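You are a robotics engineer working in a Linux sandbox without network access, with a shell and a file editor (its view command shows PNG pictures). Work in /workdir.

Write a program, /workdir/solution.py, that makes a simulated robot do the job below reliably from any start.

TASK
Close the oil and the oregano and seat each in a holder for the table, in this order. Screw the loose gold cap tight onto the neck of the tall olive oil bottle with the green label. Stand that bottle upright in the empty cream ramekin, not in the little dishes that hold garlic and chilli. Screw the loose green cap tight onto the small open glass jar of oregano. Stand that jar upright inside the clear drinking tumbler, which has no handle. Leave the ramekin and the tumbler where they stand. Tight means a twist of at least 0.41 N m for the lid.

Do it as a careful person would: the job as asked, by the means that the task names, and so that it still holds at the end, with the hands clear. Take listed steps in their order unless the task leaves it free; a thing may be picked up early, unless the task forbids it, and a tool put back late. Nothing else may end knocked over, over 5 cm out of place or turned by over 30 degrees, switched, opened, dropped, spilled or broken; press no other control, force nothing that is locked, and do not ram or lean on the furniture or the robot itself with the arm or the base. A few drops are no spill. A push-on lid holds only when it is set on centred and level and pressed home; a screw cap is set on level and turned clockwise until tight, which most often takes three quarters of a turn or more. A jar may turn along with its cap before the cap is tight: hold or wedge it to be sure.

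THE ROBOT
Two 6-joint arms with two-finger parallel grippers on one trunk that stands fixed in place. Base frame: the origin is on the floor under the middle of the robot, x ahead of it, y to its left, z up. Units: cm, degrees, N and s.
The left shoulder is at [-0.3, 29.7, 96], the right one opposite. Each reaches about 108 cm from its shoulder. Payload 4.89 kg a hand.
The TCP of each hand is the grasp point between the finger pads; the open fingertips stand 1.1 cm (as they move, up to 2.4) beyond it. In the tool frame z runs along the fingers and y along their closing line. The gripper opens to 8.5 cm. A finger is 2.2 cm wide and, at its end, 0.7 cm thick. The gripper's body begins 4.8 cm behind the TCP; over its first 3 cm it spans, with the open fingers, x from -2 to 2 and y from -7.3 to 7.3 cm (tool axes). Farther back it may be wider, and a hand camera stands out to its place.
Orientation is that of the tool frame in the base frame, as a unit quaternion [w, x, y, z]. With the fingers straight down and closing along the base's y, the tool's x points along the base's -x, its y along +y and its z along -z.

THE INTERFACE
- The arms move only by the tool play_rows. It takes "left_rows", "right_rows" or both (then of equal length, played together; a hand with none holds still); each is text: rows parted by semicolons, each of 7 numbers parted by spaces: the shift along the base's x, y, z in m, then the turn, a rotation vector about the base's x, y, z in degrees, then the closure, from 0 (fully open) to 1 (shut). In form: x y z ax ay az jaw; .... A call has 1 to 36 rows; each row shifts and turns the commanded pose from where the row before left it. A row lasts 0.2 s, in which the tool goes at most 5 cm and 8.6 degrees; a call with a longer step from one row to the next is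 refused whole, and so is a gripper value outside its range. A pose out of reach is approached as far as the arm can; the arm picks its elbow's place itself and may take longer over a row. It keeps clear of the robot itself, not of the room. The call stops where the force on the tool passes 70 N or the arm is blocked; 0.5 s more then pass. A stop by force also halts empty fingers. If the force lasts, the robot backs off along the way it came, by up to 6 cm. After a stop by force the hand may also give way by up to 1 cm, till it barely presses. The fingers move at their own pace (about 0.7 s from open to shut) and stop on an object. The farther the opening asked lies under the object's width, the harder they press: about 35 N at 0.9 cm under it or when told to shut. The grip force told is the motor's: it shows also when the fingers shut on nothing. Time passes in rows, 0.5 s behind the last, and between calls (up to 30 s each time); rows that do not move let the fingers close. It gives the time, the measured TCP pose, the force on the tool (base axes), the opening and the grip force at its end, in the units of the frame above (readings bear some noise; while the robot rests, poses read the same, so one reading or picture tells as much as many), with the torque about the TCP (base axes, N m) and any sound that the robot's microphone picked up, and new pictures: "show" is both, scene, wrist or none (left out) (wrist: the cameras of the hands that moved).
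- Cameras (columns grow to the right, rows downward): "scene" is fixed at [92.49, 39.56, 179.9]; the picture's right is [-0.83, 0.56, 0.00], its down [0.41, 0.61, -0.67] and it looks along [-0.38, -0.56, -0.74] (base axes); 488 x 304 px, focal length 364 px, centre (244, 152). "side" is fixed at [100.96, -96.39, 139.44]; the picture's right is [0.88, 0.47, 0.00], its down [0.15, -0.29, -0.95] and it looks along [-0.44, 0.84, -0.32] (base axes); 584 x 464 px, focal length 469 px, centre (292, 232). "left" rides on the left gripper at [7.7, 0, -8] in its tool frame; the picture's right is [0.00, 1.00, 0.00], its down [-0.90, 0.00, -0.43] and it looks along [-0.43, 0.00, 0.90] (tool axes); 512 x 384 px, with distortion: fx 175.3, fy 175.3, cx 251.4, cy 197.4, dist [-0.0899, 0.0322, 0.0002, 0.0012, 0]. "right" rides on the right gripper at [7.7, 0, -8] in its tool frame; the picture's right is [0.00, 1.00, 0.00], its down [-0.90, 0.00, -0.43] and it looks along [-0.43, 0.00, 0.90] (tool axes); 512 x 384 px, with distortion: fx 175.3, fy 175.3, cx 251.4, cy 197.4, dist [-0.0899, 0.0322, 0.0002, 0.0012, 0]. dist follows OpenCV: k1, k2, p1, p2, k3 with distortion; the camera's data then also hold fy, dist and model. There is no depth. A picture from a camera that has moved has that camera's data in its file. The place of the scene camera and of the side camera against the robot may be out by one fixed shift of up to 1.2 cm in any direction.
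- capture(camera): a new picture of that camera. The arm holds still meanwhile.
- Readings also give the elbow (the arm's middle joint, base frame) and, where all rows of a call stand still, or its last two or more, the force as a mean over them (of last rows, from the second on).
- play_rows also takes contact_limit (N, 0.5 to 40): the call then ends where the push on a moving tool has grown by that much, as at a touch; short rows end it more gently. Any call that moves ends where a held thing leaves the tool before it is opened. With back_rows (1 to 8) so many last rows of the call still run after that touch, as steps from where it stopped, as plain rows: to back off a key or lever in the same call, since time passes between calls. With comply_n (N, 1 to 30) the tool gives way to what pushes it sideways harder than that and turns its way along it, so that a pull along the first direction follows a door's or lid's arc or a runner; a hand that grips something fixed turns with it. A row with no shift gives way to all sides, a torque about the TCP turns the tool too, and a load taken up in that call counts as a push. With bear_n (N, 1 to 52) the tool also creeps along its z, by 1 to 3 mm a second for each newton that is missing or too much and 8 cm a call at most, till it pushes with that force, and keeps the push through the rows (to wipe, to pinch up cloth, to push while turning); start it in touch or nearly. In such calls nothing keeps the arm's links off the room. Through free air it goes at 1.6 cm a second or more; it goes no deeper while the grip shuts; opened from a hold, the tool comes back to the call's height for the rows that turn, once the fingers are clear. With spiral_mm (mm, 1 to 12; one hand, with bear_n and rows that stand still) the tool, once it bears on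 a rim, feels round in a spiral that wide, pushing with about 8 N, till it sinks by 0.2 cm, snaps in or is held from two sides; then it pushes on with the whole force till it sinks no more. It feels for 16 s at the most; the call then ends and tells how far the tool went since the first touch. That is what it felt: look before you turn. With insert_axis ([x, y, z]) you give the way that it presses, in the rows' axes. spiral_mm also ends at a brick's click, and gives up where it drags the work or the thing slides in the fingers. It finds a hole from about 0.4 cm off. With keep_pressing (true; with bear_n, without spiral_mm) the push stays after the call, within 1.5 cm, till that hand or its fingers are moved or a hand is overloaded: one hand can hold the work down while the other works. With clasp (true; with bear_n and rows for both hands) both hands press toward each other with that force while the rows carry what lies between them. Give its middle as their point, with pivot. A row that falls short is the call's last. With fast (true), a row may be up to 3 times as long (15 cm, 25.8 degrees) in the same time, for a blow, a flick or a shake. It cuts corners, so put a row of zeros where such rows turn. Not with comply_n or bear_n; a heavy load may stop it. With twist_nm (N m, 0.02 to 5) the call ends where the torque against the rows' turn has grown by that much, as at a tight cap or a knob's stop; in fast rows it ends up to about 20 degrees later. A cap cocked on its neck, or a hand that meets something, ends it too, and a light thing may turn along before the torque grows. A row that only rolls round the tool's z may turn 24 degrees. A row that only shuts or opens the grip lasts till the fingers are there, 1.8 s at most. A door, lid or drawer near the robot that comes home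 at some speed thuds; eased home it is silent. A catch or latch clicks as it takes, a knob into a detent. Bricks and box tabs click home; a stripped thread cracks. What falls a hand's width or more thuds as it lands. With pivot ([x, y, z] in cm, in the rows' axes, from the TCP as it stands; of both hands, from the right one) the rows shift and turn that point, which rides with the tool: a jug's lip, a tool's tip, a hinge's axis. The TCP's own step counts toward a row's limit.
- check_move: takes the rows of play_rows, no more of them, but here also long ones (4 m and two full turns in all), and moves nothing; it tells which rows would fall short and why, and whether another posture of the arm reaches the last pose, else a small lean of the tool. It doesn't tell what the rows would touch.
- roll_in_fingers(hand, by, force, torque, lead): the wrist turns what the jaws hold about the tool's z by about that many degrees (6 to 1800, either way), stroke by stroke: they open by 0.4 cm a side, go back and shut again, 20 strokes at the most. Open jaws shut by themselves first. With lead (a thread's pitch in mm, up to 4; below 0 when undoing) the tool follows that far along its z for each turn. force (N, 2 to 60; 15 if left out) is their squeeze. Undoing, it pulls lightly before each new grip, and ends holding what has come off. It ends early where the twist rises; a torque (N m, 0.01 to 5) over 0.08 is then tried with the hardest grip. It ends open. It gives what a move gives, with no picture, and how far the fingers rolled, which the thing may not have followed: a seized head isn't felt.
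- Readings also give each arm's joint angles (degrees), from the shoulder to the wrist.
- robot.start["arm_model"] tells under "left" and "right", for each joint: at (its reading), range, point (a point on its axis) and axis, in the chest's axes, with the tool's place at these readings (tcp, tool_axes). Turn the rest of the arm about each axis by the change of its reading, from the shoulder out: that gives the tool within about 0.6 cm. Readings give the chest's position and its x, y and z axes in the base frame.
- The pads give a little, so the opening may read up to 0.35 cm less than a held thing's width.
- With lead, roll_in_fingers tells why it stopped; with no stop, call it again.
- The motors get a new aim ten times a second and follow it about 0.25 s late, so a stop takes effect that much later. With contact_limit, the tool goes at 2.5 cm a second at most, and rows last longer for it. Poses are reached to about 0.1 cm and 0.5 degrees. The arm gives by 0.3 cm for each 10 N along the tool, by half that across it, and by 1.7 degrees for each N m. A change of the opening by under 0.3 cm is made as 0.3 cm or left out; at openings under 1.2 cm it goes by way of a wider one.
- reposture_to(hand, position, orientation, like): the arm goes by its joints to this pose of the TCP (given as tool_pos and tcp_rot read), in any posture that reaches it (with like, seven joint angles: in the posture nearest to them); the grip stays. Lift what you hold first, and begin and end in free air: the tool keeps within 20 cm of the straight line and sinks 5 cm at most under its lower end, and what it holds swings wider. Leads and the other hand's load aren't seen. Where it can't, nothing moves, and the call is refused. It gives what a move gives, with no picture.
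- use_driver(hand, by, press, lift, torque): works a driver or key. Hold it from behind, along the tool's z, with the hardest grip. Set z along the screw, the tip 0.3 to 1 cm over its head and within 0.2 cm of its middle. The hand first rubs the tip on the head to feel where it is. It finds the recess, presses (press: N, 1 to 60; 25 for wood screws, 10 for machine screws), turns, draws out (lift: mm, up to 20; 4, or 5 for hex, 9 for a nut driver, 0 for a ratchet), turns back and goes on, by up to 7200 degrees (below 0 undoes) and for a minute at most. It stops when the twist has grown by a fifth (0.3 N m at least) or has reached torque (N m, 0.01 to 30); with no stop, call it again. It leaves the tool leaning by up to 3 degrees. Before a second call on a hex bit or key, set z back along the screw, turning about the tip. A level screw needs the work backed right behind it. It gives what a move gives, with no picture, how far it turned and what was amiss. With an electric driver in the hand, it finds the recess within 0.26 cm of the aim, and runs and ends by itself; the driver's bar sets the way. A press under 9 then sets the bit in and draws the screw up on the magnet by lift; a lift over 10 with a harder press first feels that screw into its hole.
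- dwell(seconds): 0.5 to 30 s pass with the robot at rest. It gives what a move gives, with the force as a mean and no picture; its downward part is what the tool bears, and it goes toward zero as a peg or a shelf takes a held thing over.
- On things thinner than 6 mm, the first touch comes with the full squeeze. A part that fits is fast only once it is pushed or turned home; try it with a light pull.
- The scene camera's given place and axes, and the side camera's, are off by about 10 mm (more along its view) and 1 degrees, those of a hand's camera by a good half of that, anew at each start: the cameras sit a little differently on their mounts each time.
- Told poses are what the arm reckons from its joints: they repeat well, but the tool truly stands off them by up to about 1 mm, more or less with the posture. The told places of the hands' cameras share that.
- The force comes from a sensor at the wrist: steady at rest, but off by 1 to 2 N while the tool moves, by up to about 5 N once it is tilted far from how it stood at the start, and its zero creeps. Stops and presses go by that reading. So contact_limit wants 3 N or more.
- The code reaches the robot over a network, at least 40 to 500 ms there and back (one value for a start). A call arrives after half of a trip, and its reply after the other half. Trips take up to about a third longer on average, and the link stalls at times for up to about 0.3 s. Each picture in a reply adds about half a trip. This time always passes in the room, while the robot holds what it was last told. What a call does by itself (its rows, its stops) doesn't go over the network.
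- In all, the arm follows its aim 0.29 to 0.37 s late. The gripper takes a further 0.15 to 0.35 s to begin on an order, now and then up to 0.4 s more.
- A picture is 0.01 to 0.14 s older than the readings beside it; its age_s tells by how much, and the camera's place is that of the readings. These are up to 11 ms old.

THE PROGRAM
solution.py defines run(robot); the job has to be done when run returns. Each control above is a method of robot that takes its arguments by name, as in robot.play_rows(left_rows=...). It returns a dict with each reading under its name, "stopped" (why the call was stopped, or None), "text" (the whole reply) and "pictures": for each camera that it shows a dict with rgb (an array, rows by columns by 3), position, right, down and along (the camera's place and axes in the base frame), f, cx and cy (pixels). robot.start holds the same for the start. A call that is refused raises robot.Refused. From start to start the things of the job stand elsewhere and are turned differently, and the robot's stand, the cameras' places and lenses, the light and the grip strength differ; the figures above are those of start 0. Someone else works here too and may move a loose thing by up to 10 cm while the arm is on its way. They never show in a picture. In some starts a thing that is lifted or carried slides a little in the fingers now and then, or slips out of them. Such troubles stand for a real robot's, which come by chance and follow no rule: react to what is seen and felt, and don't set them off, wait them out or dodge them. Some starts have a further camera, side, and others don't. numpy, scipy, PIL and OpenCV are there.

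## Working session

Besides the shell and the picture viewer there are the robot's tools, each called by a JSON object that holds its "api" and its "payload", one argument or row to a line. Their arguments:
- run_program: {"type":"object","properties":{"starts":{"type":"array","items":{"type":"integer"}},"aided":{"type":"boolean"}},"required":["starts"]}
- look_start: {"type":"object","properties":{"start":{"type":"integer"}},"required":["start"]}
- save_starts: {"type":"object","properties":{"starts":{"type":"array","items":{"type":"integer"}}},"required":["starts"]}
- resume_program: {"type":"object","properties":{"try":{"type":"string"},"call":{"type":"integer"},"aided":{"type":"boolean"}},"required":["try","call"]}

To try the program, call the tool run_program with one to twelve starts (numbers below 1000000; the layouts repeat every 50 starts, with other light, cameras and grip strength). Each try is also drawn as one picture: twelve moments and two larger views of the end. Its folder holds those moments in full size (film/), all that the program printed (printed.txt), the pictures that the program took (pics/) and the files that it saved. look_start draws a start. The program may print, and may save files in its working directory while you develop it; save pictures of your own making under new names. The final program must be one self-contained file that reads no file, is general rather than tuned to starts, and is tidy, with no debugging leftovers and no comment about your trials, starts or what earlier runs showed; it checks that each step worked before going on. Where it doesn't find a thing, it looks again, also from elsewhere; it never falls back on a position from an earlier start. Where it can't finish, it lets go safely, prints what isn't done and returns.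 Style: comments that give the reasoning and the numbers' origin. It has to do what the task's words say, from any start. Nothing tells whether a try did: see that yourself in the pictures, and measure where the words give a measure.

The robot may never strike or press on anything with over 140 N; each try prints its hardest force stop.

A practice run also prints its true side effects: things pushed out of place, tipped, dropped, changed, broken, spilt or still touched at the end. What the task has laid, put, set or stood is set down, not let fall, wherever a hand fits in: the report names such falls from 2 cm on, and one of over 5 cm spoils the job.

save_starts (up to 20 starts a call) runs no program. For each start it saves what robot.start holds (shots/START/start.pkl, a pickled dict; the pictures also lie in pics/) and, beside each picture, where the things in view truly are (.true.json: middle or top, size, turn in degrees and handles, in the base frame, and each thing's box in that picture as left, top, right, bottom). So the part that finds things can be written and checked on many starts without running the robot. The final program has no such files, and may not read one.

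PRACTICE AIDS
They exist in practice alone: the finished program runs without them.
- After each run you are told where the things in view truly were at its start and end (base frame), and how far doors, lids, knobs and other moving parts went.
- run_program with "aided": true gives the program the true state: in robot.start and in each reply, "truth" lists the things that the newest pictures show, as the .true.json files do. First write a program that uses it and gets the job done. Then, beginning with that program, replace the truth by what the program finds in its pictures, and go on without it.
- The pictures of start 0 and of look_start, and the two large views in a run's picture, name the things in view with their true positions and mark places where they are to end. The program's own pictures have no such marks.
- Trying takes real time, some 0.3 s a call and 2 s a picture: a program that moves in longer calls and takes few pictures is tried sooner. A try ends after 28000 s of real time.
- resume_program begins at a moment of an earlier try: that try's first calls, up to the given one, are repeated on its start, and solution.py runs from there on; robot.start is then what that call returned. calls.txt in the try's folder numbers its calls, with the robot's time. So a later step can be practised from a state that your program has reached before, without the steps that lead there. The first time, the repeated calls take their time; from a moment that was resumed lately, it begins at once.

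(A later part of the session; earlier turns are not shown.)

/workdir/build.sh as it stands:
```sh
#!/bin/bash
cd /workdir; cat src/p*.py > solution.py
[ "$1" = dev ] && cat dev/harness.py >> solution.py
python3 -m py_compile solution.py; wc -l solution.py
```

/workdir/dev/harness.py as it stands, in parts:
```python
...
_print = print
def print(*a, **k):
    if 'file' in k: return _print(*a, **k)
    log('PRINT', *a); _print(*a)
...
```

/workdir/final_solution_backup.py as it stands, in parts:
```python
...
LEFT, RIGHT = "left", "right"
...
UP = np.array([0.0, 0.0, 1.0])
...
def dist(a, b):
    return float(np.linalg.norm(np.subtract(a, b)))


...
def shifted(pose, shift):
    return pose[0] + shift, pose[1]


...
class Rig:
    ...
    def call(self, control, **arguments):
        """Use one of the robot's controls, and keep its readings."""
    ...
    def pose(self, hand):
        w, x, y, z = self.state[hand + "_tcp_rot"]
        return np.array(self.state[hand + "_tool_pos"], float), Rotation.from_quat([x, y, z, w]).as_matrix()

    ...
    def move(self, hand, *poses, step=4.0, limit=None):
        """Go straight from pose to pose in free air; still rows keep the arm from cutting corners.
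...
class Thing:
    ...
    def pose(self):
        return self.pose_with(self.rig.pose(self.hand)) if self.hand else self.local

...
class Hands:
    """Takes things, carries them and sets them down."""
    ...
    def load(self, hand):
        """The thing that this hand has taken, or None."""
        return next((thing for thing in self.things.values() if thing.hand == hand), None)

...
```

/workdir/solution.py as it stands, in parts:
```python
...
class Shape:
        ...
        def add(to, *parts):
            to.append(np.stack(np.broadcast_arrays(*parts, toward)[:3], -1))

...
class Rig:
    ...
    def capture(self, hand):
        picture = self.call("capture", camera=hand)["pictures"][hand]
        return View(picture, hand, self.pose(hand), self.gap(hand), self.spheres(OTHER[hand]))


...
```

View /workdir/runs/067_start44/film.png

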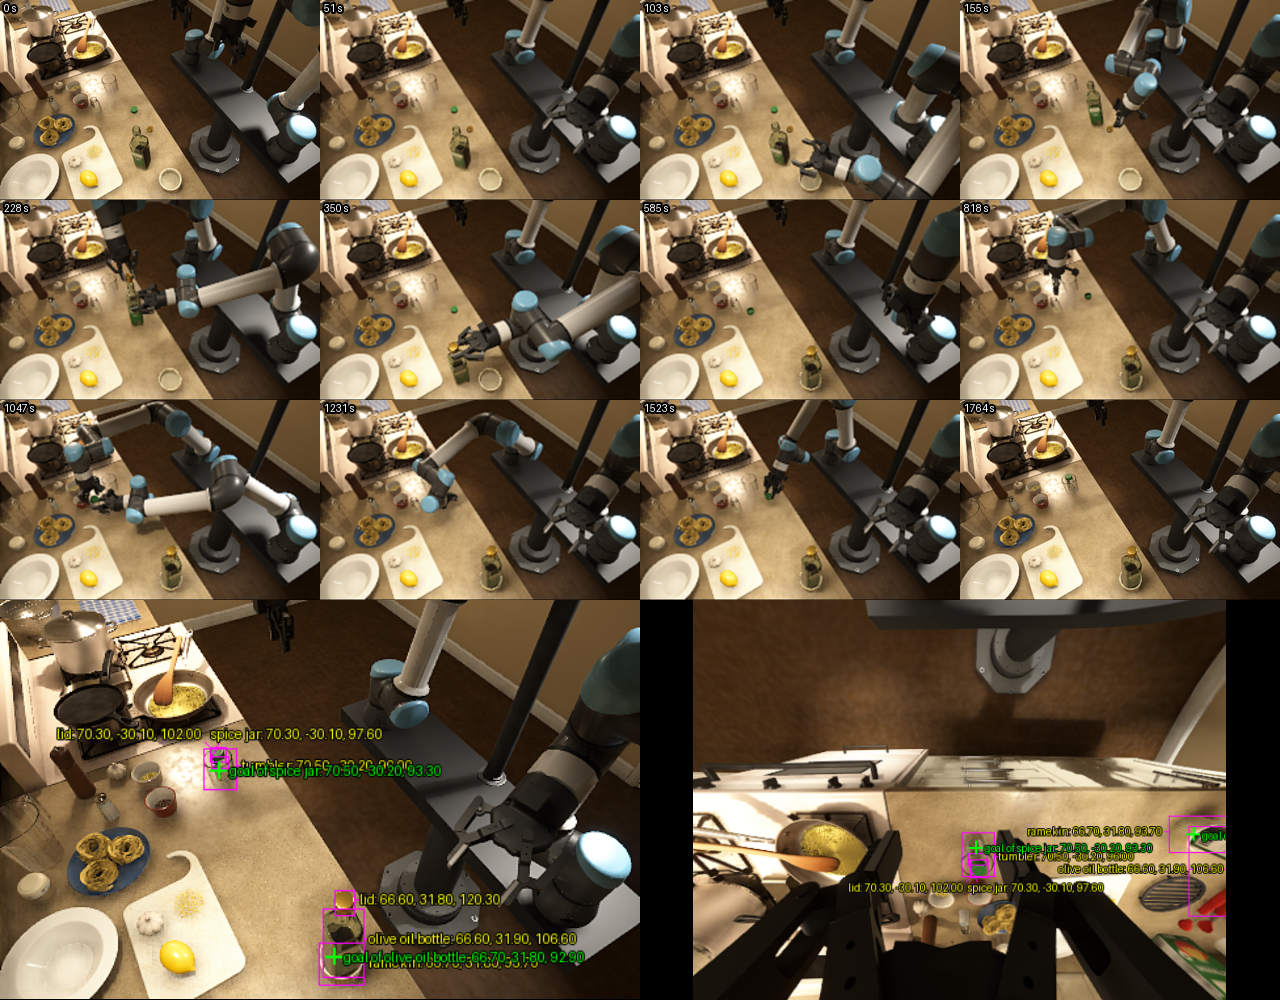

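```bash
cd /workdir && ./build.sh; awk '{printf "%s:%s:%s ",$1,$2,substr($4,1,4)}' runs/067_start44/calls.txt | fold -w 200 | sed -n 9,22p; echo; echo real; awk '$1>=140 && $1<=178{printf "%s:%s:%s ",$1,$2,substr($4,1,4)}' runs/041_start44/calls.txt; echo; cat dev/harness.py; cat hexp.sh; cat dev/exp_head.py
```

```text
1834 solution.py
lay 119:295.8:play 120:299.1:play 121:299.4:capt 122:301.2:play 123:313.9:play 124:315.8:play 125:317.7:play 126:320.1:play 127:322.7:play 128:322.9:capt 129:325.9:play 130:326.2:capt 131:328.7:play 1
32:332.0:play 133:332.2:capt 134:335.6:play 135:335.8:capt 136:339.0:play 137:339.3:capt 138:341.0:play 139:342.5:play 140:347.2:play 141:348.6:play 142:350.5:play 143:350.7:capt 144:353.4:play 145:35
5.7:play 146:358.1:play 147:365.7:play 148:367.2:play 149:369.0:play 150:371.9:play 151:374.7:play 152:376.6:play 153:376.9:capt 154:379.8:play 155:380.0:capt 156:383.4:play 157:386.8:play 158:387.1:c
apt 159:390.4:play 160:390.7:capt 161:393.0:play 162:395.9:play 163:396.1:capt 164:399.6:play 165:399.9:capt 166:402.5:play 167:402.8:capt 168:404.5:play 169:409.0:play 170:411.1:play 171:412.6:play 1
72:419.6:play 173:421.8:play 174:423.6:play 175:427.9:play 176:428.2:capt 177:430.0:play 178:430.2:capt 179:432.3:play 180:432.5:capt 181:436.4:play 182:436.7:capt 183:441.7:play 184:443.1:play 185:44
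4.6:play 186:446.6:play 187:448.1:play 188:455.1:play 189:456.5:play 190:459.7:play 191:461.3:play 192:463.0:play 193:464.8:play 194:466.7:play 195:468.5:play 196:470.4:play 197:472.4:play 198:474.2:p
lay 199:476.9:play 200:520.5:roll 201:522.5:play 202:528.4:play 203:529.9:play 204:531.9:play 205:535.0:play 206:536.7:play 207:538.4:play 208:540.2:play 209:542.1:play 210:544.2:play 211:546.1:play 2
12:554.8:play 213:557.0:play 214:558.7:play 215:560.9:play 216:563.0:play 217:564.9:play 218:569.6:play 219:570.9:play 220:572.8:play 221:575.2:play 222:580.1:play 223:584.6:repo 224:587.0:play 225:58
7.3:capt 226:587.7:capt 227:590.1:play 228:590.4:capt 229:590.9:capt 230:593.3:play 231:593.5:capt 232:594.0:capt 233:596.8:play 234:597.0:capt 235:597.4:capt 236:601.6:play 237:601.9:capt 238:602.3:c
apt 239:605.7:play 240:606.0:capt 241:606.4:capt 242:609.0:play 243:613.5:repo 244:626.4:play 245:626.7:capt 246:630.0:play 247:630.2:capt 248:633.8:play 249:637.4:play 250:637.7:capt 251:641.0:play 2
52:641.3:capt 253:644.8:play 254:645.0:capt 255:648.4:play 256:648.6:capt 257:651.2:play 258:654.3:play 259:654.5:capt 260:657.9:play 261:658.2:capt 262:662.6:play 263:662.9:capt 264:664.7:play 265:66
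9.3:play 266:670.8:play 267:672.8:play 268:674.3:play 269:683.2:play 270:685.0:play 271:686.5:play 272:690.9:play 273:691.2:capt 274:693.0:play 275:693.3:capt 276:695.4:play 277:695.6:capt 278:699.4:p
lay 279:699.6:capt 280:704.7:play 281:706.2:play 282:708.3:play 283:709.8:play 284:716.2:play 285:718.8:play 286:736.2:play 287:737.9:play 288:739.8:play 289:748.7:play 290:751.2:play 291:753.1:play 2
92:756.0:play 293:759.1:play 294:760.5:play 295:762.3:play 296:765.0:play 297:769.9:play 298:774.4:repo 299:776.8:play 300:777.1:capt 301:777.5:capt 302:779.9:play 303:780.2:capt 304:780.5:capt 305:78

real
140:355.5:play 141:356.9:play 142:359.0:play 143:360.5:play 144:368.4:play 145:370.3:play 146:372.2:play 147:376.5:play 148:376.8:capt 149:379.5:play 150:379.7:capt 151:384.7:play 152:386.2:play 153:387.6:play 154:390.3:play 155:391.8:play 156:398.8:play 157:400.2:play 158:402.7:play 159:408.4:play 160:409.9:play 161:411.5:play 162:413.2:play 163:415.0:play 164:416.9:play 165:418.8:play 166:420.6:play 167:422.7:play 168:424.6:play 169:426.0:play 170:428.1:play 171:456.5:roll 172:459.2:play 173:461.4:play 174:462.6:play 175:464.7:play 176:466.6:play 177:471.3:play 178:473.1:play 


# ======================= development harness =======================
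import pickle, sys, time, traceback
_LOG = open('log.txt', 'w'); _T = {}; _SHOTS = []; _RIG = [None]; _JOB = [None]
np.set_printoptions(precision=2, suppress=True, linewidth=200)
def log(*a):
    print(f"{_RIG[0].state['clock']:6.1f}" if _RIG[0] else '', *a, file=_LOG, flush=True)
def _name(t):
    if t['name'] == 'lid': return 'gold cap' if min(t['size'][:2]) < 3.6 else 'green cap'
    return {'olive oil bottle': 'bottle', 'spice jar': 'jar'}.get(t['name'], t['name'])
_call = Rig.call; _N = [0]
def _c(self, control, **k):
    _RIG[0] = self; rep = _call(self, control, **k); _N[0] += 1
    for t in rep.get('truth') or []:
        n = _name(t)
        if n in SHAPES:
            held = _JOB[0] and n in _JOB[0].things and _JOB[0].things[n].hand
            if n in _T and not held and (not _JOB[0] or n in _JOB[0].things) and not _T[n].get('held') and dist(_T[n]['centre'], t['centre']) > 1.0: log('  !! moved', n, _T[n]['centre'], '->', t['centre'], 'tilt', t['tilt'], 'calls', _T[n]['when'], _N[0])
            _T[n] = dict(t, when=_N[0], held=held)
    if _JOB[0]:
        for n, t in _JOB[0].things.items():
            if t.hand and n in _T: _T[n]['held'] = True
    if sys._getframe(3).f_code.co_name == 'caught': log('       side force', rep['right_force'])
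    if rep['stopped'] and not (sys._getframe(3).f_code.co_name == 'lower' and 'force on the tool changed' in rep['stopped']): log('  call', _N[0], control, 'STOP', rep['stopped'][:110])
    extra = [l for l in rep['text'].split('\n') if not l.startswith(('left_', 'right_', 'chest', 'clock', 'left joint', 'right joint', 'stopped', 'truth')) and l.strip()]
    if extra and control != 'capture': log('  call', _N[0], control, [e[:140] for e in extra])
    return rep
Rig.call = _c
_cap = Rig.capture
def _capture(self, hand):
    v = _cap(self, hand); v.number = len(_SHOTS)
    pic = {k: x for k, x in self.state['pictures'][hand].items() if k != 'rgb'}
    _SHOTS.append(dict(pic=pic, png=cv2.imencode('.png', v.rgb)[1], hand=hand, pose=v.pose, gap=v.gap, other=v.other_arm, call=_N[0], truth={n: t for n, t in _T.items() if t['when'] == _N[0]}))
    return v
Rig.capture = _capture
_sm = View.set_mount
def _set(self, e):
    _sm(self, e)
    if hasattr(self, 'number'): _SHOTS[self.number]['mount'] = e
View.set_mount = _set
def _err(name, pose, thing=None):
    t = _T.get(name)
    if not t: return ''
    if t['when'] < _N[0] - 1 and thing is not None and thing.hand: return ''
    h = SHAPES[name].height; c = pose[0] + pose[1][:, 2] * h / 2
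    return f"err {c - t['centre']} tilt {slant(pose[1]):.1f}/{t['tilt']}" + (f" yaw {wrap(bearing(pose[1][:, 0]) - t['yaw'], 90):.0f}" if name == 'bottle' else '') + ('' if t['when'] >= _N[0] - 1 else ' (old)')
_fit = Shape.fit; _F = [0, None]
def _f(self, views, *a, **k):
    r = _fit(self, views, *a, **k); _F[:] = r[0], [v.number for v in views]; return r
_caught = Hands.caught
def _ca(self, u):
    r = _caught(self, u); log('    caught', r); return r
_pinch = Job.pinch
def _pi(self, cap, vessel):
    _pinch(self, cap, vessel); log('    pinch', cap.name, self.rig.gap(RIGHT))
Job.pinch = _pi
_sg = Rig.set_gap
def _sgg(self, hand, gap):
    r = _sg(self, hand, gap)
    if sys._getframe(1).f_code.co_name == 'pinch' and gap == 0: log('    pinch gap', r)
    return r
Rig.set_gap = _sgg
Hands.caught = _ca
Shape.fit = _f
def _wrap(cls, name, quiet=False):
    f = getattr(cls, name)
    def g(self, *a, **k):
        things = [x for x in a if isinstance(x, Thing)]
        if not quiet: log('>', name, *[x.name if isinstance(x, Thing) else x for x in a if not isinstance(x, (list, Grip))], f'(call {_N[0]})')
        r = f(self, *a, **k)
        if name == 'roll': log('    rolled', r, things[0].screwed)
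        if quiet:
            t = things[0]
            if name == 'candidates': log('   ', name, t.name, _F[1] if len(_F[1]) < 6 else 'survey', ' | '.join(f'{m:.2f} {s:.2f} {p[0][:2].round(1)}' for m, s, p in r[:2]), _err(t.name, r[0][2], t))
            elif name == 'aim': log('   ', name, _F[1], f'mouth score {_F[0]:.2f}', *[f'{t.name} {_err(t.name, t.pose, t)}' for t in things])
            else: log('   ', name, t.name, *([_F[1], f'score {_F[0]:.2f}'] if name in ('confirm', 'sees_round') else []), r if r is not None else '', t.foot, _err(t.name, t.pose, t), f'gap {_RIG[0].gap(t.hand):.2f}' if t.hand else '', f"F {_RIG[0].state[t.hand + '_force']} T {_RIG[0].state[t.hand + '_wrist_torque']}" if name in ('lower', 'carry', 'insert') else '')
        return r
    setattr(cls, name, g)
for _n in ('candidates', 'confirm', 'sees_round'): _wrap(Eyes, _n, True)
for _n in ('shut_on', 'lower', 'carry', 'insert'): _wrap(Hands, _n, True)
for _n in ('take', 'set_down', 'let_go', 'release', 'lay', 'take_aside', 'turn_over', 'set_up'): _wrap(Hands, _n)
for _n in ('seat', 'tighten', 'roll', 'stand', 'stands_in', 'stand_anew'): _wrap(Job, _n)
_wrap(Eyes, 'survey')
_look = Eyes.look
def _lk(self, hand):
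    before = set(self.missed); v = _look(self, hand)
    if self.missed - before: log('    missed', self.missed - before, [v.number], *[_err(n, self.things[n].pose) for n in self.missed - before])
    return v
Eyes.look = _lk
_travel = Planner.travel
def _tr(self, hand, goals, *a, **k):
    goals, copy = itertools.tee(goals)
    try: return _travel(self, hand, goals, *a, **k)
    except Trouble as e:
        if 'no free way' in str(e):
            pickle.dump(dict(hand=hand, goals=list(itertools.islice(copy, 3)), edge=self.edge, dishes=self.dishes, start={k: v for k, v in self.rig.robot.start.items() if k != 'pictures'}, state={k: v for k, v in self.rig.state.items() if k != 'pictures'},
                things={n: dict(hand=t.hand, local=t.local, tight=t.tight, tiers=t.shape.tiers) for n, t in self.things.items()}), open(f'noway{_N[0]}.pkl', 'wb'))
        raise
Planner.travel = _tr
_print = print
def print(*a, **k):
    if 'file' in k: return _print(*a, **k)
    log('PRINT', *a); _print(*a)
def run(robot):
    t = time.process_time()
    try: _JOB[0] = Job(robot); globals().get('prep', id)(_JOB[0]); _JOB[0].do()
    except Exception: log(traceback.format_exc()); _print(traceback.format_exc()[-600:])
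    log('cpu', round(time.process_time() - t), 'calls', _N[0], 'pics', len(_SHOTS))
    for n, t in _T.items(): log('truth', n, t['centre'], t['tilt'], t['foot_top_z'])
    pickle.dump(_SHOTS, open('shots.pkl', 'wb'))
#!/bin/sh
cd /workdir; cat src/p*.py dev/harness.py dev/$1.py > solution.py; python3 -m py_compile solution.py

np.set_printoptions(precision=2, suppress=True, linewidth=200)
def _name(t):
    if t['name'] == 'lid': return 'gold cap' if min(t['size'][:2]) < 3.6 else 'green cap'
    return {'olive oil bottle': 'bottle', 'spice jar': 'jar'}.get(t['name'], t['name'])
def tru(rig, cam='scene'):
    r = rig.call('capture', camera=cam)
    return {_name(t): t for t in r['truth']}
def extra(rep):
    return [l for l in rep['text'].split('\n') if not l.startswith(('left_', 'right_', 'chest', 'clock', 'left joint', 'right joint', 'stopped', 'truth')) and l.strip()]
```

```bash
cd /workdir && cat > dev/probe_state.py <<'EOF'
import numpy as np
def run(robot):
    s = robot.start
    print({k: s.get(k) for k in ("clock", "left_tool_pos", "left_tcp_rot", "right_tool_pos", "right_tcp_rot", "right_finger_gap", "right_force", "left_force", "stopped")})
    t = robot.capture(camera="right").get("truth", []) + robot.capture(camera="left").get("truth", [])
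    seen = set()
    for o in t:
        if o["name"] in ("lid", "spice jar") and o["centre"][2] < 110 and o["name"] not in seen:
            seen.add(o["name"]); print(o["name"], o["centre"], "tilt", o["tilt"], o.get("foot_top_z"))
EOF
cp dev/probe_state.py solution.py
```

```text
(no output)
```

{"api": "resume_program", "payload": {
  "try": "067_start44",
  "call": 190,
  "aided": true
}}

```text
start 44: the program ran to its end; ended at 461 s after 2 calls; force stops 0; side effects: spice jar is still touched; spice jar/cap is still touched; picture: runs/068_start44/film.png
truly, at the start (base frame, cm): olive oil bottle middle [73.2, 18.8, 105.8], turned 132.0 degrees; ramekin middle [66.9, 32.0, 93.7], turned 4.0 degrees; spice jar middle [82.3, -19.3, 96.4], turned 152.0 degrees; tumbler middle [70.5, -30.2, 96.0], turned 50.0 degrees
truly, at the end (base frame, cm): olive oil bottle middle [66.6, 31.9, 106.6], turned 174.0 degrees; ramekin middle [66.7, 31.8, 93.7], turned 4.0 degrees; spice jar middle [82.3, -19.3, 96.4], turned 152.0 degrees; tumbler middle [70.5, -30.2, 96.0], turned 50.0 degrees; lid middle [82.0, -19.0, 102.3], turned 20.0 degrees; chilli dish middle [88.5, -28.0, 93.7], turned -90.0 degrees; fettuccine nest middle [100.3, -17.5, 93.7], turned 10.0 degrees; top drawer middle [85.2, -22.9, 78.5], slid to 0.0 (shut 0.0, open 57.5); garlic dish middle [89.5, -40.0, 93.7], turned -90.0 degrees; blue plate middle [105.0, -17.5, 92.2], turned -90.0 degrees; salt shaker middle [102.0, -32.5, 95.8], turned -90.0 degrees; fettuccine nest middle [107.3, -21.6, 93.7], turned -90.0 degrees; fettuccine nest middle [107.3, -13.5, 93.7], turned -40.0 degrees; garlic bulb middle [99.5, 5.0, 95.2], turned -90.0 degrees; chopping board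 middle [94.7, 6.0, 92.0], turned -87.0 degrees; garlic bulb middle [97.5, -47.5, 94.0], turned -10.0 degrees
truly, parts that move: back left burner knob turns from 0 (shut) to 165 (open) degrees: 0 at the start, 0 to 0 on the way, 0 at the end; top drawer slides from 0 (shut) to 575 (open) mm: 0 at the start, 0 to 0 on the way, 0 at the end; second drawer slides from 0 (shut) to 575 (open) mm: 0 at the start, 0 to 0 on the way, 0 at the end
{'clock': 459.7, 'left_tool_pos': [81.7, -18.98, 97.67], 'left_tcp_rot': [0.168, 0.709, -0.183, 0.659], 'right_tool_pos': [82.02, -19.12, 102.89], 'right_tcp_rot': [0.003, 0.962, -0.274, -0.002], 'right_finger_gap': 3.84, 'right_force': [-0.2, -0.4, 0.8], 'left_force': [1.2, 3.1, 1.4], 'stopped': "stopped in row 12 (right hand): the force on the tool changed by as much as was asked; the commanded pose now lies on the row's line, as far along as the tool got"}
spice jar [82.3, -19.3, 96.4] tilt 0 [91.4, 101.4]
lid [82.0, -19.0, 102.3] tilt 1 [101.4, 103.2]
```

{"api": "resume_program", "payload": {
  "try": "067_start44",
  "call": 189,
  "aided": true
}}

```text
start 44: the program ran to its end; ended at 457 s after 2 calls; force stops 0; side effects: spice jar is still touched; spice jar/cap is still touched; picture: runs/069_start44/film.png
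truly, at the start (base frame, cm): olive oil bottle middle [73.2, 18.8, 105.8], turned 132.0 degrees; ramekin middle [66.9, 32.0, 93.7], turned 4.0 degrees; spice jar middle [82.3, -19.3, 96.4], turned 152.0 degrees; tumbler middle [70.5, -30.2, 96.0], turned 50.0 degrees
truly, at the end (base frame, cm): olive oil bottle middle [66.6, 31.9, 106.6], turned 174.0 degrees; ramekin middle [66.7, 31.8, 93.7], turned 4.0 degrees; spice jar middle [82.3, -19.3, 96.4], turned 152.0 degrees; tumbler middle [70.5, -30.2, 96.0], turned 50.0 degrees; lid middle [82.0, -19.0, 105.2], turned 20.0 degrees; chilli dish middle [88.5, -28.0, 93.7], turned -90.0 degrees; fettuccine nest middle [100.3, -17.5, 93.7], turned 10.0 degrees; top drawer middle [85.2, -22.9, 78.5], slid to 0.0 (shut 0.0, open 57.5); garlic dish middle [89.5, -40.0, 93.7], turned -90.0 degrees; blue plate middle [105.0, -17.5, 92.2], turned -90.0 degrees; salt shaker middle [102.0, -32.5, 95.8], turned -90.0 degrees; fettuccine nest middle [107.3, -21.6, 93.7], turned -90.0 degrees; fettuccine nest middle [107.3, -13.5, 93.7], turned -40.0 degrees; garlic bulb middle [99.5, 5.0, 95.2], turned -90.0 degrees; chopping board middle [94.7, 6.0, 92.0], turned -87.0 degrees; garlic bulb middle [97.5, -47.5, 94.0], turned -10.0 degrees
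truly, parts that move: back left burner knob turns from 0 (shut) to 165 (open) degrees: 0 at the start, 0 to 0 on the way, 0 at the end; top drawer slides from 0 (shut) to 575 (open) mm: 0 at the start, 0 to 0 on the way, 0 at the end; second drawer slides from 0 (shut) to 575 (open) mm: 0 at the start, 0 to 0 on the way, 0 at the end
{'clock': 456.5, 'left_tool_pos': [81.7, -18.98, 97.67], 'left_tcp_rot': [0.168, 0.709, -0.183, 0.659], 'right_tool_pos': [82.05, -19.15, 105.82], 'right_tcp_rot': [0.003, 0.962, -0.274, -0.002], 'right_finger_gap': 3.84, 'right_force': [-0.9, 0.9, -0.6], 'left_force': [0.9, 3.0, 1.1], 'stopped': None}
spice jar [82.3, -19.3, 96.4] tilt 0 [91.4, 101.4]
lid [82.0, -19.0, 105.2] tilt 1 [104.3, 106.1]
```

{"api": "resume_program", "payload": {
  "try": "067_start44",
  "call": 191,
  "aided": true
}}

```text
start 44: the program ran to its end; ended at 462 s after 2 calls; force stops 0; side effects: spice jar is still touched; spice jar/cap is still touched; picture: runs/070_start44/film.png
truly, at the start (base frame, cm): olive oil bottle middle [73.2, 18.8, 105.8], turned 132.0 degrees; ramekin middle [66.9, 32.0, 93.7], turned 4.0 degrees; spice jar middle [82.3, -19.3, 96.4], turned 152.0 degrees; tumbler middle [70.5, -30.2, 96.0], turned 50.0 degrees
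truly, at the end (base frame, cm): olive oil bottle middle [66.6, 31.9, 106.6], turned 174.0 degrees; ramekin middle [66.7, 31.8, 93.7], turned 4.0 degrees; spice jar middle [82.3, -19.2, 96.4], turned 152.0 degrees; tumbler middle [70.5, -30.2, 96.0], turned 50.0 degrees; lid middle [82.1, -18.8, 102.6], turned 20.0 degrees; chilli dish middle [88.5, -28.0, 93.7], turned -90.0 degrees; fettuccine nest middle [100.3, -17.5, 93.7], turned 10.0 degrees; top drawer middle [85.2, -22.9, 78.5], slid to 0.0 (shut 0.0, open 57.5); garlic dish middle [89.5, -40.0, 93.7], turned -90.0 degrees; blue plate middle [105.0, -17.5, 92.2], turned -90.0 degrees; salt shaker middle [102.0, -32.5, 95.8], turned -90.0 degrees; fettuccine nest middle [107.3, -21.6, 93.7], turned -90.0 degrees; fettuccine nest middle [107.3, -13.5, 93.7], turned -40.0 degrees; garlic bulb middle [99.5, 5.0, 95.2], turned -90.0 degrees; chopping board middle [94.7, 6.0, 92.0], turned -87.0 degrees; garlic bulb middle [97.5, -47.5, 94.0], turned -10.0 degrees
truly, parts that move: top drawer slides from 0 (shut) to 575 (open) mm: 0 at the start, 0 to 0 on the way, 0 at the end
{'clock': 461.3, 'left_tool_pos': [81.75, -18.91, 97.67], 'left_tcp_rot': [0.17, 0.709, -0.182, 0.66], 'right_tool_pos': [82.14, -18.9, 103.18], 'right_tcp_rot': [0.004, 0.962, -0.275, -0.002], 'right_finger_gap': 3.84, 'right_force': [-1.8, -2.5, -1.3], 'left_force': [2.2, 4.9, 1.5], 'stopped': None}
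spice jar [82.3, -19.2, 96.4] tilt 0 [91.4, 101.4]
lid [82.1, -18.8, 102.6] tilt 1 [101.7, 103.5]
```

{"api": "resume_program", "payload": {
  "try": "067_start44",
  "call": 192,
  "aided": true
}}

```text
start 44: the program ran to its end; ended at 464 s after 2 calls; force stops 0; side effects: spice jar is still touched; spice jar/cap is still touched; picture: runs/071_start44/film.png
truly, at the start (base frame, cm): olive oil bottle middle [73.2, 18.8, 105.8], turned 132.0 degrees; ramekin middle [66.9, 32.0, 93.7], turned 4.0 degrees; spice jar middle [82.3, -19.3, 96.4], turned 152.0 degrees; tumbler middle [70.5, -30.2, 96.0], turned 50.0 degrees
truly, at the end (base frame, cm): olive oil bottle middle [66.6, 31.9, 106.6], turned 174.0 degrees; ramekin middle [66.7, 31.8, 93.7], turned 4.0 degrees; spice jar middle [82.3, -19.3, 96.4], turned 152.0 degrees; tumbler middle [70.5, -30.2, 96.0], turned 50.0 degrees; lid middle [81.8, -19.2, 102.7], turned 20.0 degrees; chilli dish middle [88.5, -28.0, 93.7], turned -90.0 degrees; fettuccine nest middle [100.3, -17.5, 93.7], turned 10.0 degrees; top drawer middle [85.2, -22.9, 78.5], slid to 0.0 (shut 0.0, open 57.5); garlic dish middle [89.5, -40.0, 93.7], turned -90.0 degrees; blue plate middle [105.0, -17.5, 92.2], turned -90.0 degrees; salt shaker middle [102.0, -32.5, 95.8], turned -90.0 degrees; fettuccine nest middle [107.3, -21.6, 93.7], turned -90.0 degrees; fettuccine nest middle [107.3, -13.5, 93.7], turned -40.0 degrees; garlic bulb middle [99.5, 5.0, 95.2], turned -90.0 degrees; chopping board middle [94.7, 6.0, 92.0], turned -87.0 degrees; garlic bulb middle [97.5, -47.5, 94.0], turned -10.0 degrees
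truly, parts that move: top drawer slides from 0 (shut) to 575 (open) mm: 0 at the start, 0 to 0 on the way, 0 at the end
{'clock': 463.0, 'left_tool_pos': [81.69, -18.99, 97.67], 'left_tcp_rot': [0.169, 0.709, -0.183, 0.659], 'right_tool_pos': [81.88, -19.34, 103.29], 'right_tcp_rot': [0.004, 0.963, -0.27, -0.001], 'right_finger_gap': 3.84, 'right_force': [-0.5, 0.3, 0.0], 'left_force': [1.1, 2.2, 1.1], 'stopped': None}
spice jar [82.3, -19.3, 96.4] tilt 0 [91.4, 101.4]
lid [81.8, -19.2, 102.7] tilt 0 [101.8, 103.6]
```

{"api": "resume_program", "payload": {
  "try": "067_start44",
  "call": 195,
  "aided": true
}}

```text
start 44: the program ran to its end; ended at 469 s after 2 calls; force stops 0; side effects: spice jar is still touched; picture: runs/072_start44/film.png
truly, at the start (base frame, cm): olive oil bottle middle [73.2, 18.8, 105.8], turned 132.0 degrees; ramekin middle [66.9, 32.0, 93.7], turned 4.0 degrees; spice jar middle [82.3, -19.3, 96.4], turned 152.0 degrees; tumbler middle [70.5, -30.2, 96.0], turned 50.0 degrees
truly, at the end (base frame, cm): olive oil bottle middle [66.6, 31.9, 106.6], turned 174.0 degrees; ramekin middle [66.7, 31.8, 93.7], turned 4.0 degrees; spice jar middle [82.3, -19.3, 96.4], turned 152.0 degrees; tumbler middle [70.5, -30.2, 96.0], turned 50.0 degrees; lid middle [81.6, -19.0, 101.6], turned 30.0 degrees; chilli dish middle [88.5, -28.0, 93.7], turned -90.0 degrees; fettuccine nest middle [100.3, -17.5, 93.7], turned 10.0 degrees; top drawer middle [85.2, -22.9, 78.5], slid to 0.0 (shut 0.0, open 57.5); garlic dish middle [89.5, -40.0, 93.7], turned -90.0 degrees; blue plate middle [105.0, -17.5, 92.2], turned -90.0 degrees; salt shaker middle [102.0, -32.5, 95.8], turned -90.0 degrees; fettuccine nest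 middle [107.3, -21.6, 93.7], turned -90.0 degrees; fettuccine nest middle [107.3, -13.5, 93.7], turned -40.0 degrees; garlic bulb middle [99.5, 5.0, 95.2], turned -90.0 degrees; chopping board middle [94.7, 6.0, 92.0], turned -87.0 degrees; garlic bulb middle [97.5, -47.5, 94.0], turned -10.0 degrees
truly, parts that move: top drawer slides from 0 (shut) to 575 (open) mm: 0 at the start, 0 to 0 on the way, 0 at the end
{'clock': 468.5, 'left_tool_pos': [81.7, -18.98, 97.67], 'left_tcp_rot': [0.168, 0.709, -0.183, 0.659], 'right_tool_pos': [81.98, -19.15, 102.98], 'right_tcp_rot': [0.004, 0.962, -0.274, -0.001], 'right_finger_gap': 6.33, 'right_force': [-0.4, -0.2, 0.1], 'left_force': [1.3, 2.9, 1.1], 'stopped': None}
spice jar [82.3, -19.3, 96.4] tilt 0 [91.4, 101.4]
lid [81.6, -19.0, 101.6] tilt 36 [99.3, 104.0]
```

```bash
cd /workdir && cat > dev/exp13.py <<'EOF'

def _push(self, direction, amp, unloaded):
    rig, resisted, raw = self.rig, 0.0, []
    middle = shifted(rig.pose(RIGHT), 0.35 * UP)
    for side in (-1, 1):
        rig.move(RIGHT, shifted(middle, amp * side * direction), step=0.4)
        force = rig.state["right_force"]
        raw.append(round(float(-side * (direction @ force)), 1))
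        resisted -= side * (direction @ force) + 0.6 * max(force[2] - unloaded, 0)
    rig.move(RIGHT, middle, shifted(middle, -0.3 * UP), step=0.4)
    return round(float(resisted), 1), raw
def _both(self, unloaded):
    rig = self.rig
    across, along = rig.pose(LEFT)[1][:, 1], rig.pose(RIGHT)[1][:, 0]
    cap, vessel = self.load(RIGHT), self.load(LEFT)
    def tr():
        rig.call('capture', camera='right')
        c, v = _T[cap.name], _T[vessel.name]
        return f"over {c['foot_top_z'][0] - v['foot_top_z'][1]:.1f} off {dist(c['centre'][:2], v['centre'][:2]):.2f} tilt {c['tilt']}/{v['tilt']} at {v['centre'][:2]}"
    a = tr(); new = _push(self, along, 0.4, unloaded); b = tr()
    old = _push(self, across, 0.35, unloaded)
    _print(f"PUSH {cap.name} cos {abs(across @ along):.2f} new {new} old {old} | {a} -> {b}")
    return old[0] > 2.1
Hands.caught = _both
EOF
./hexp.sh exp13
```

```text
(no output)
```

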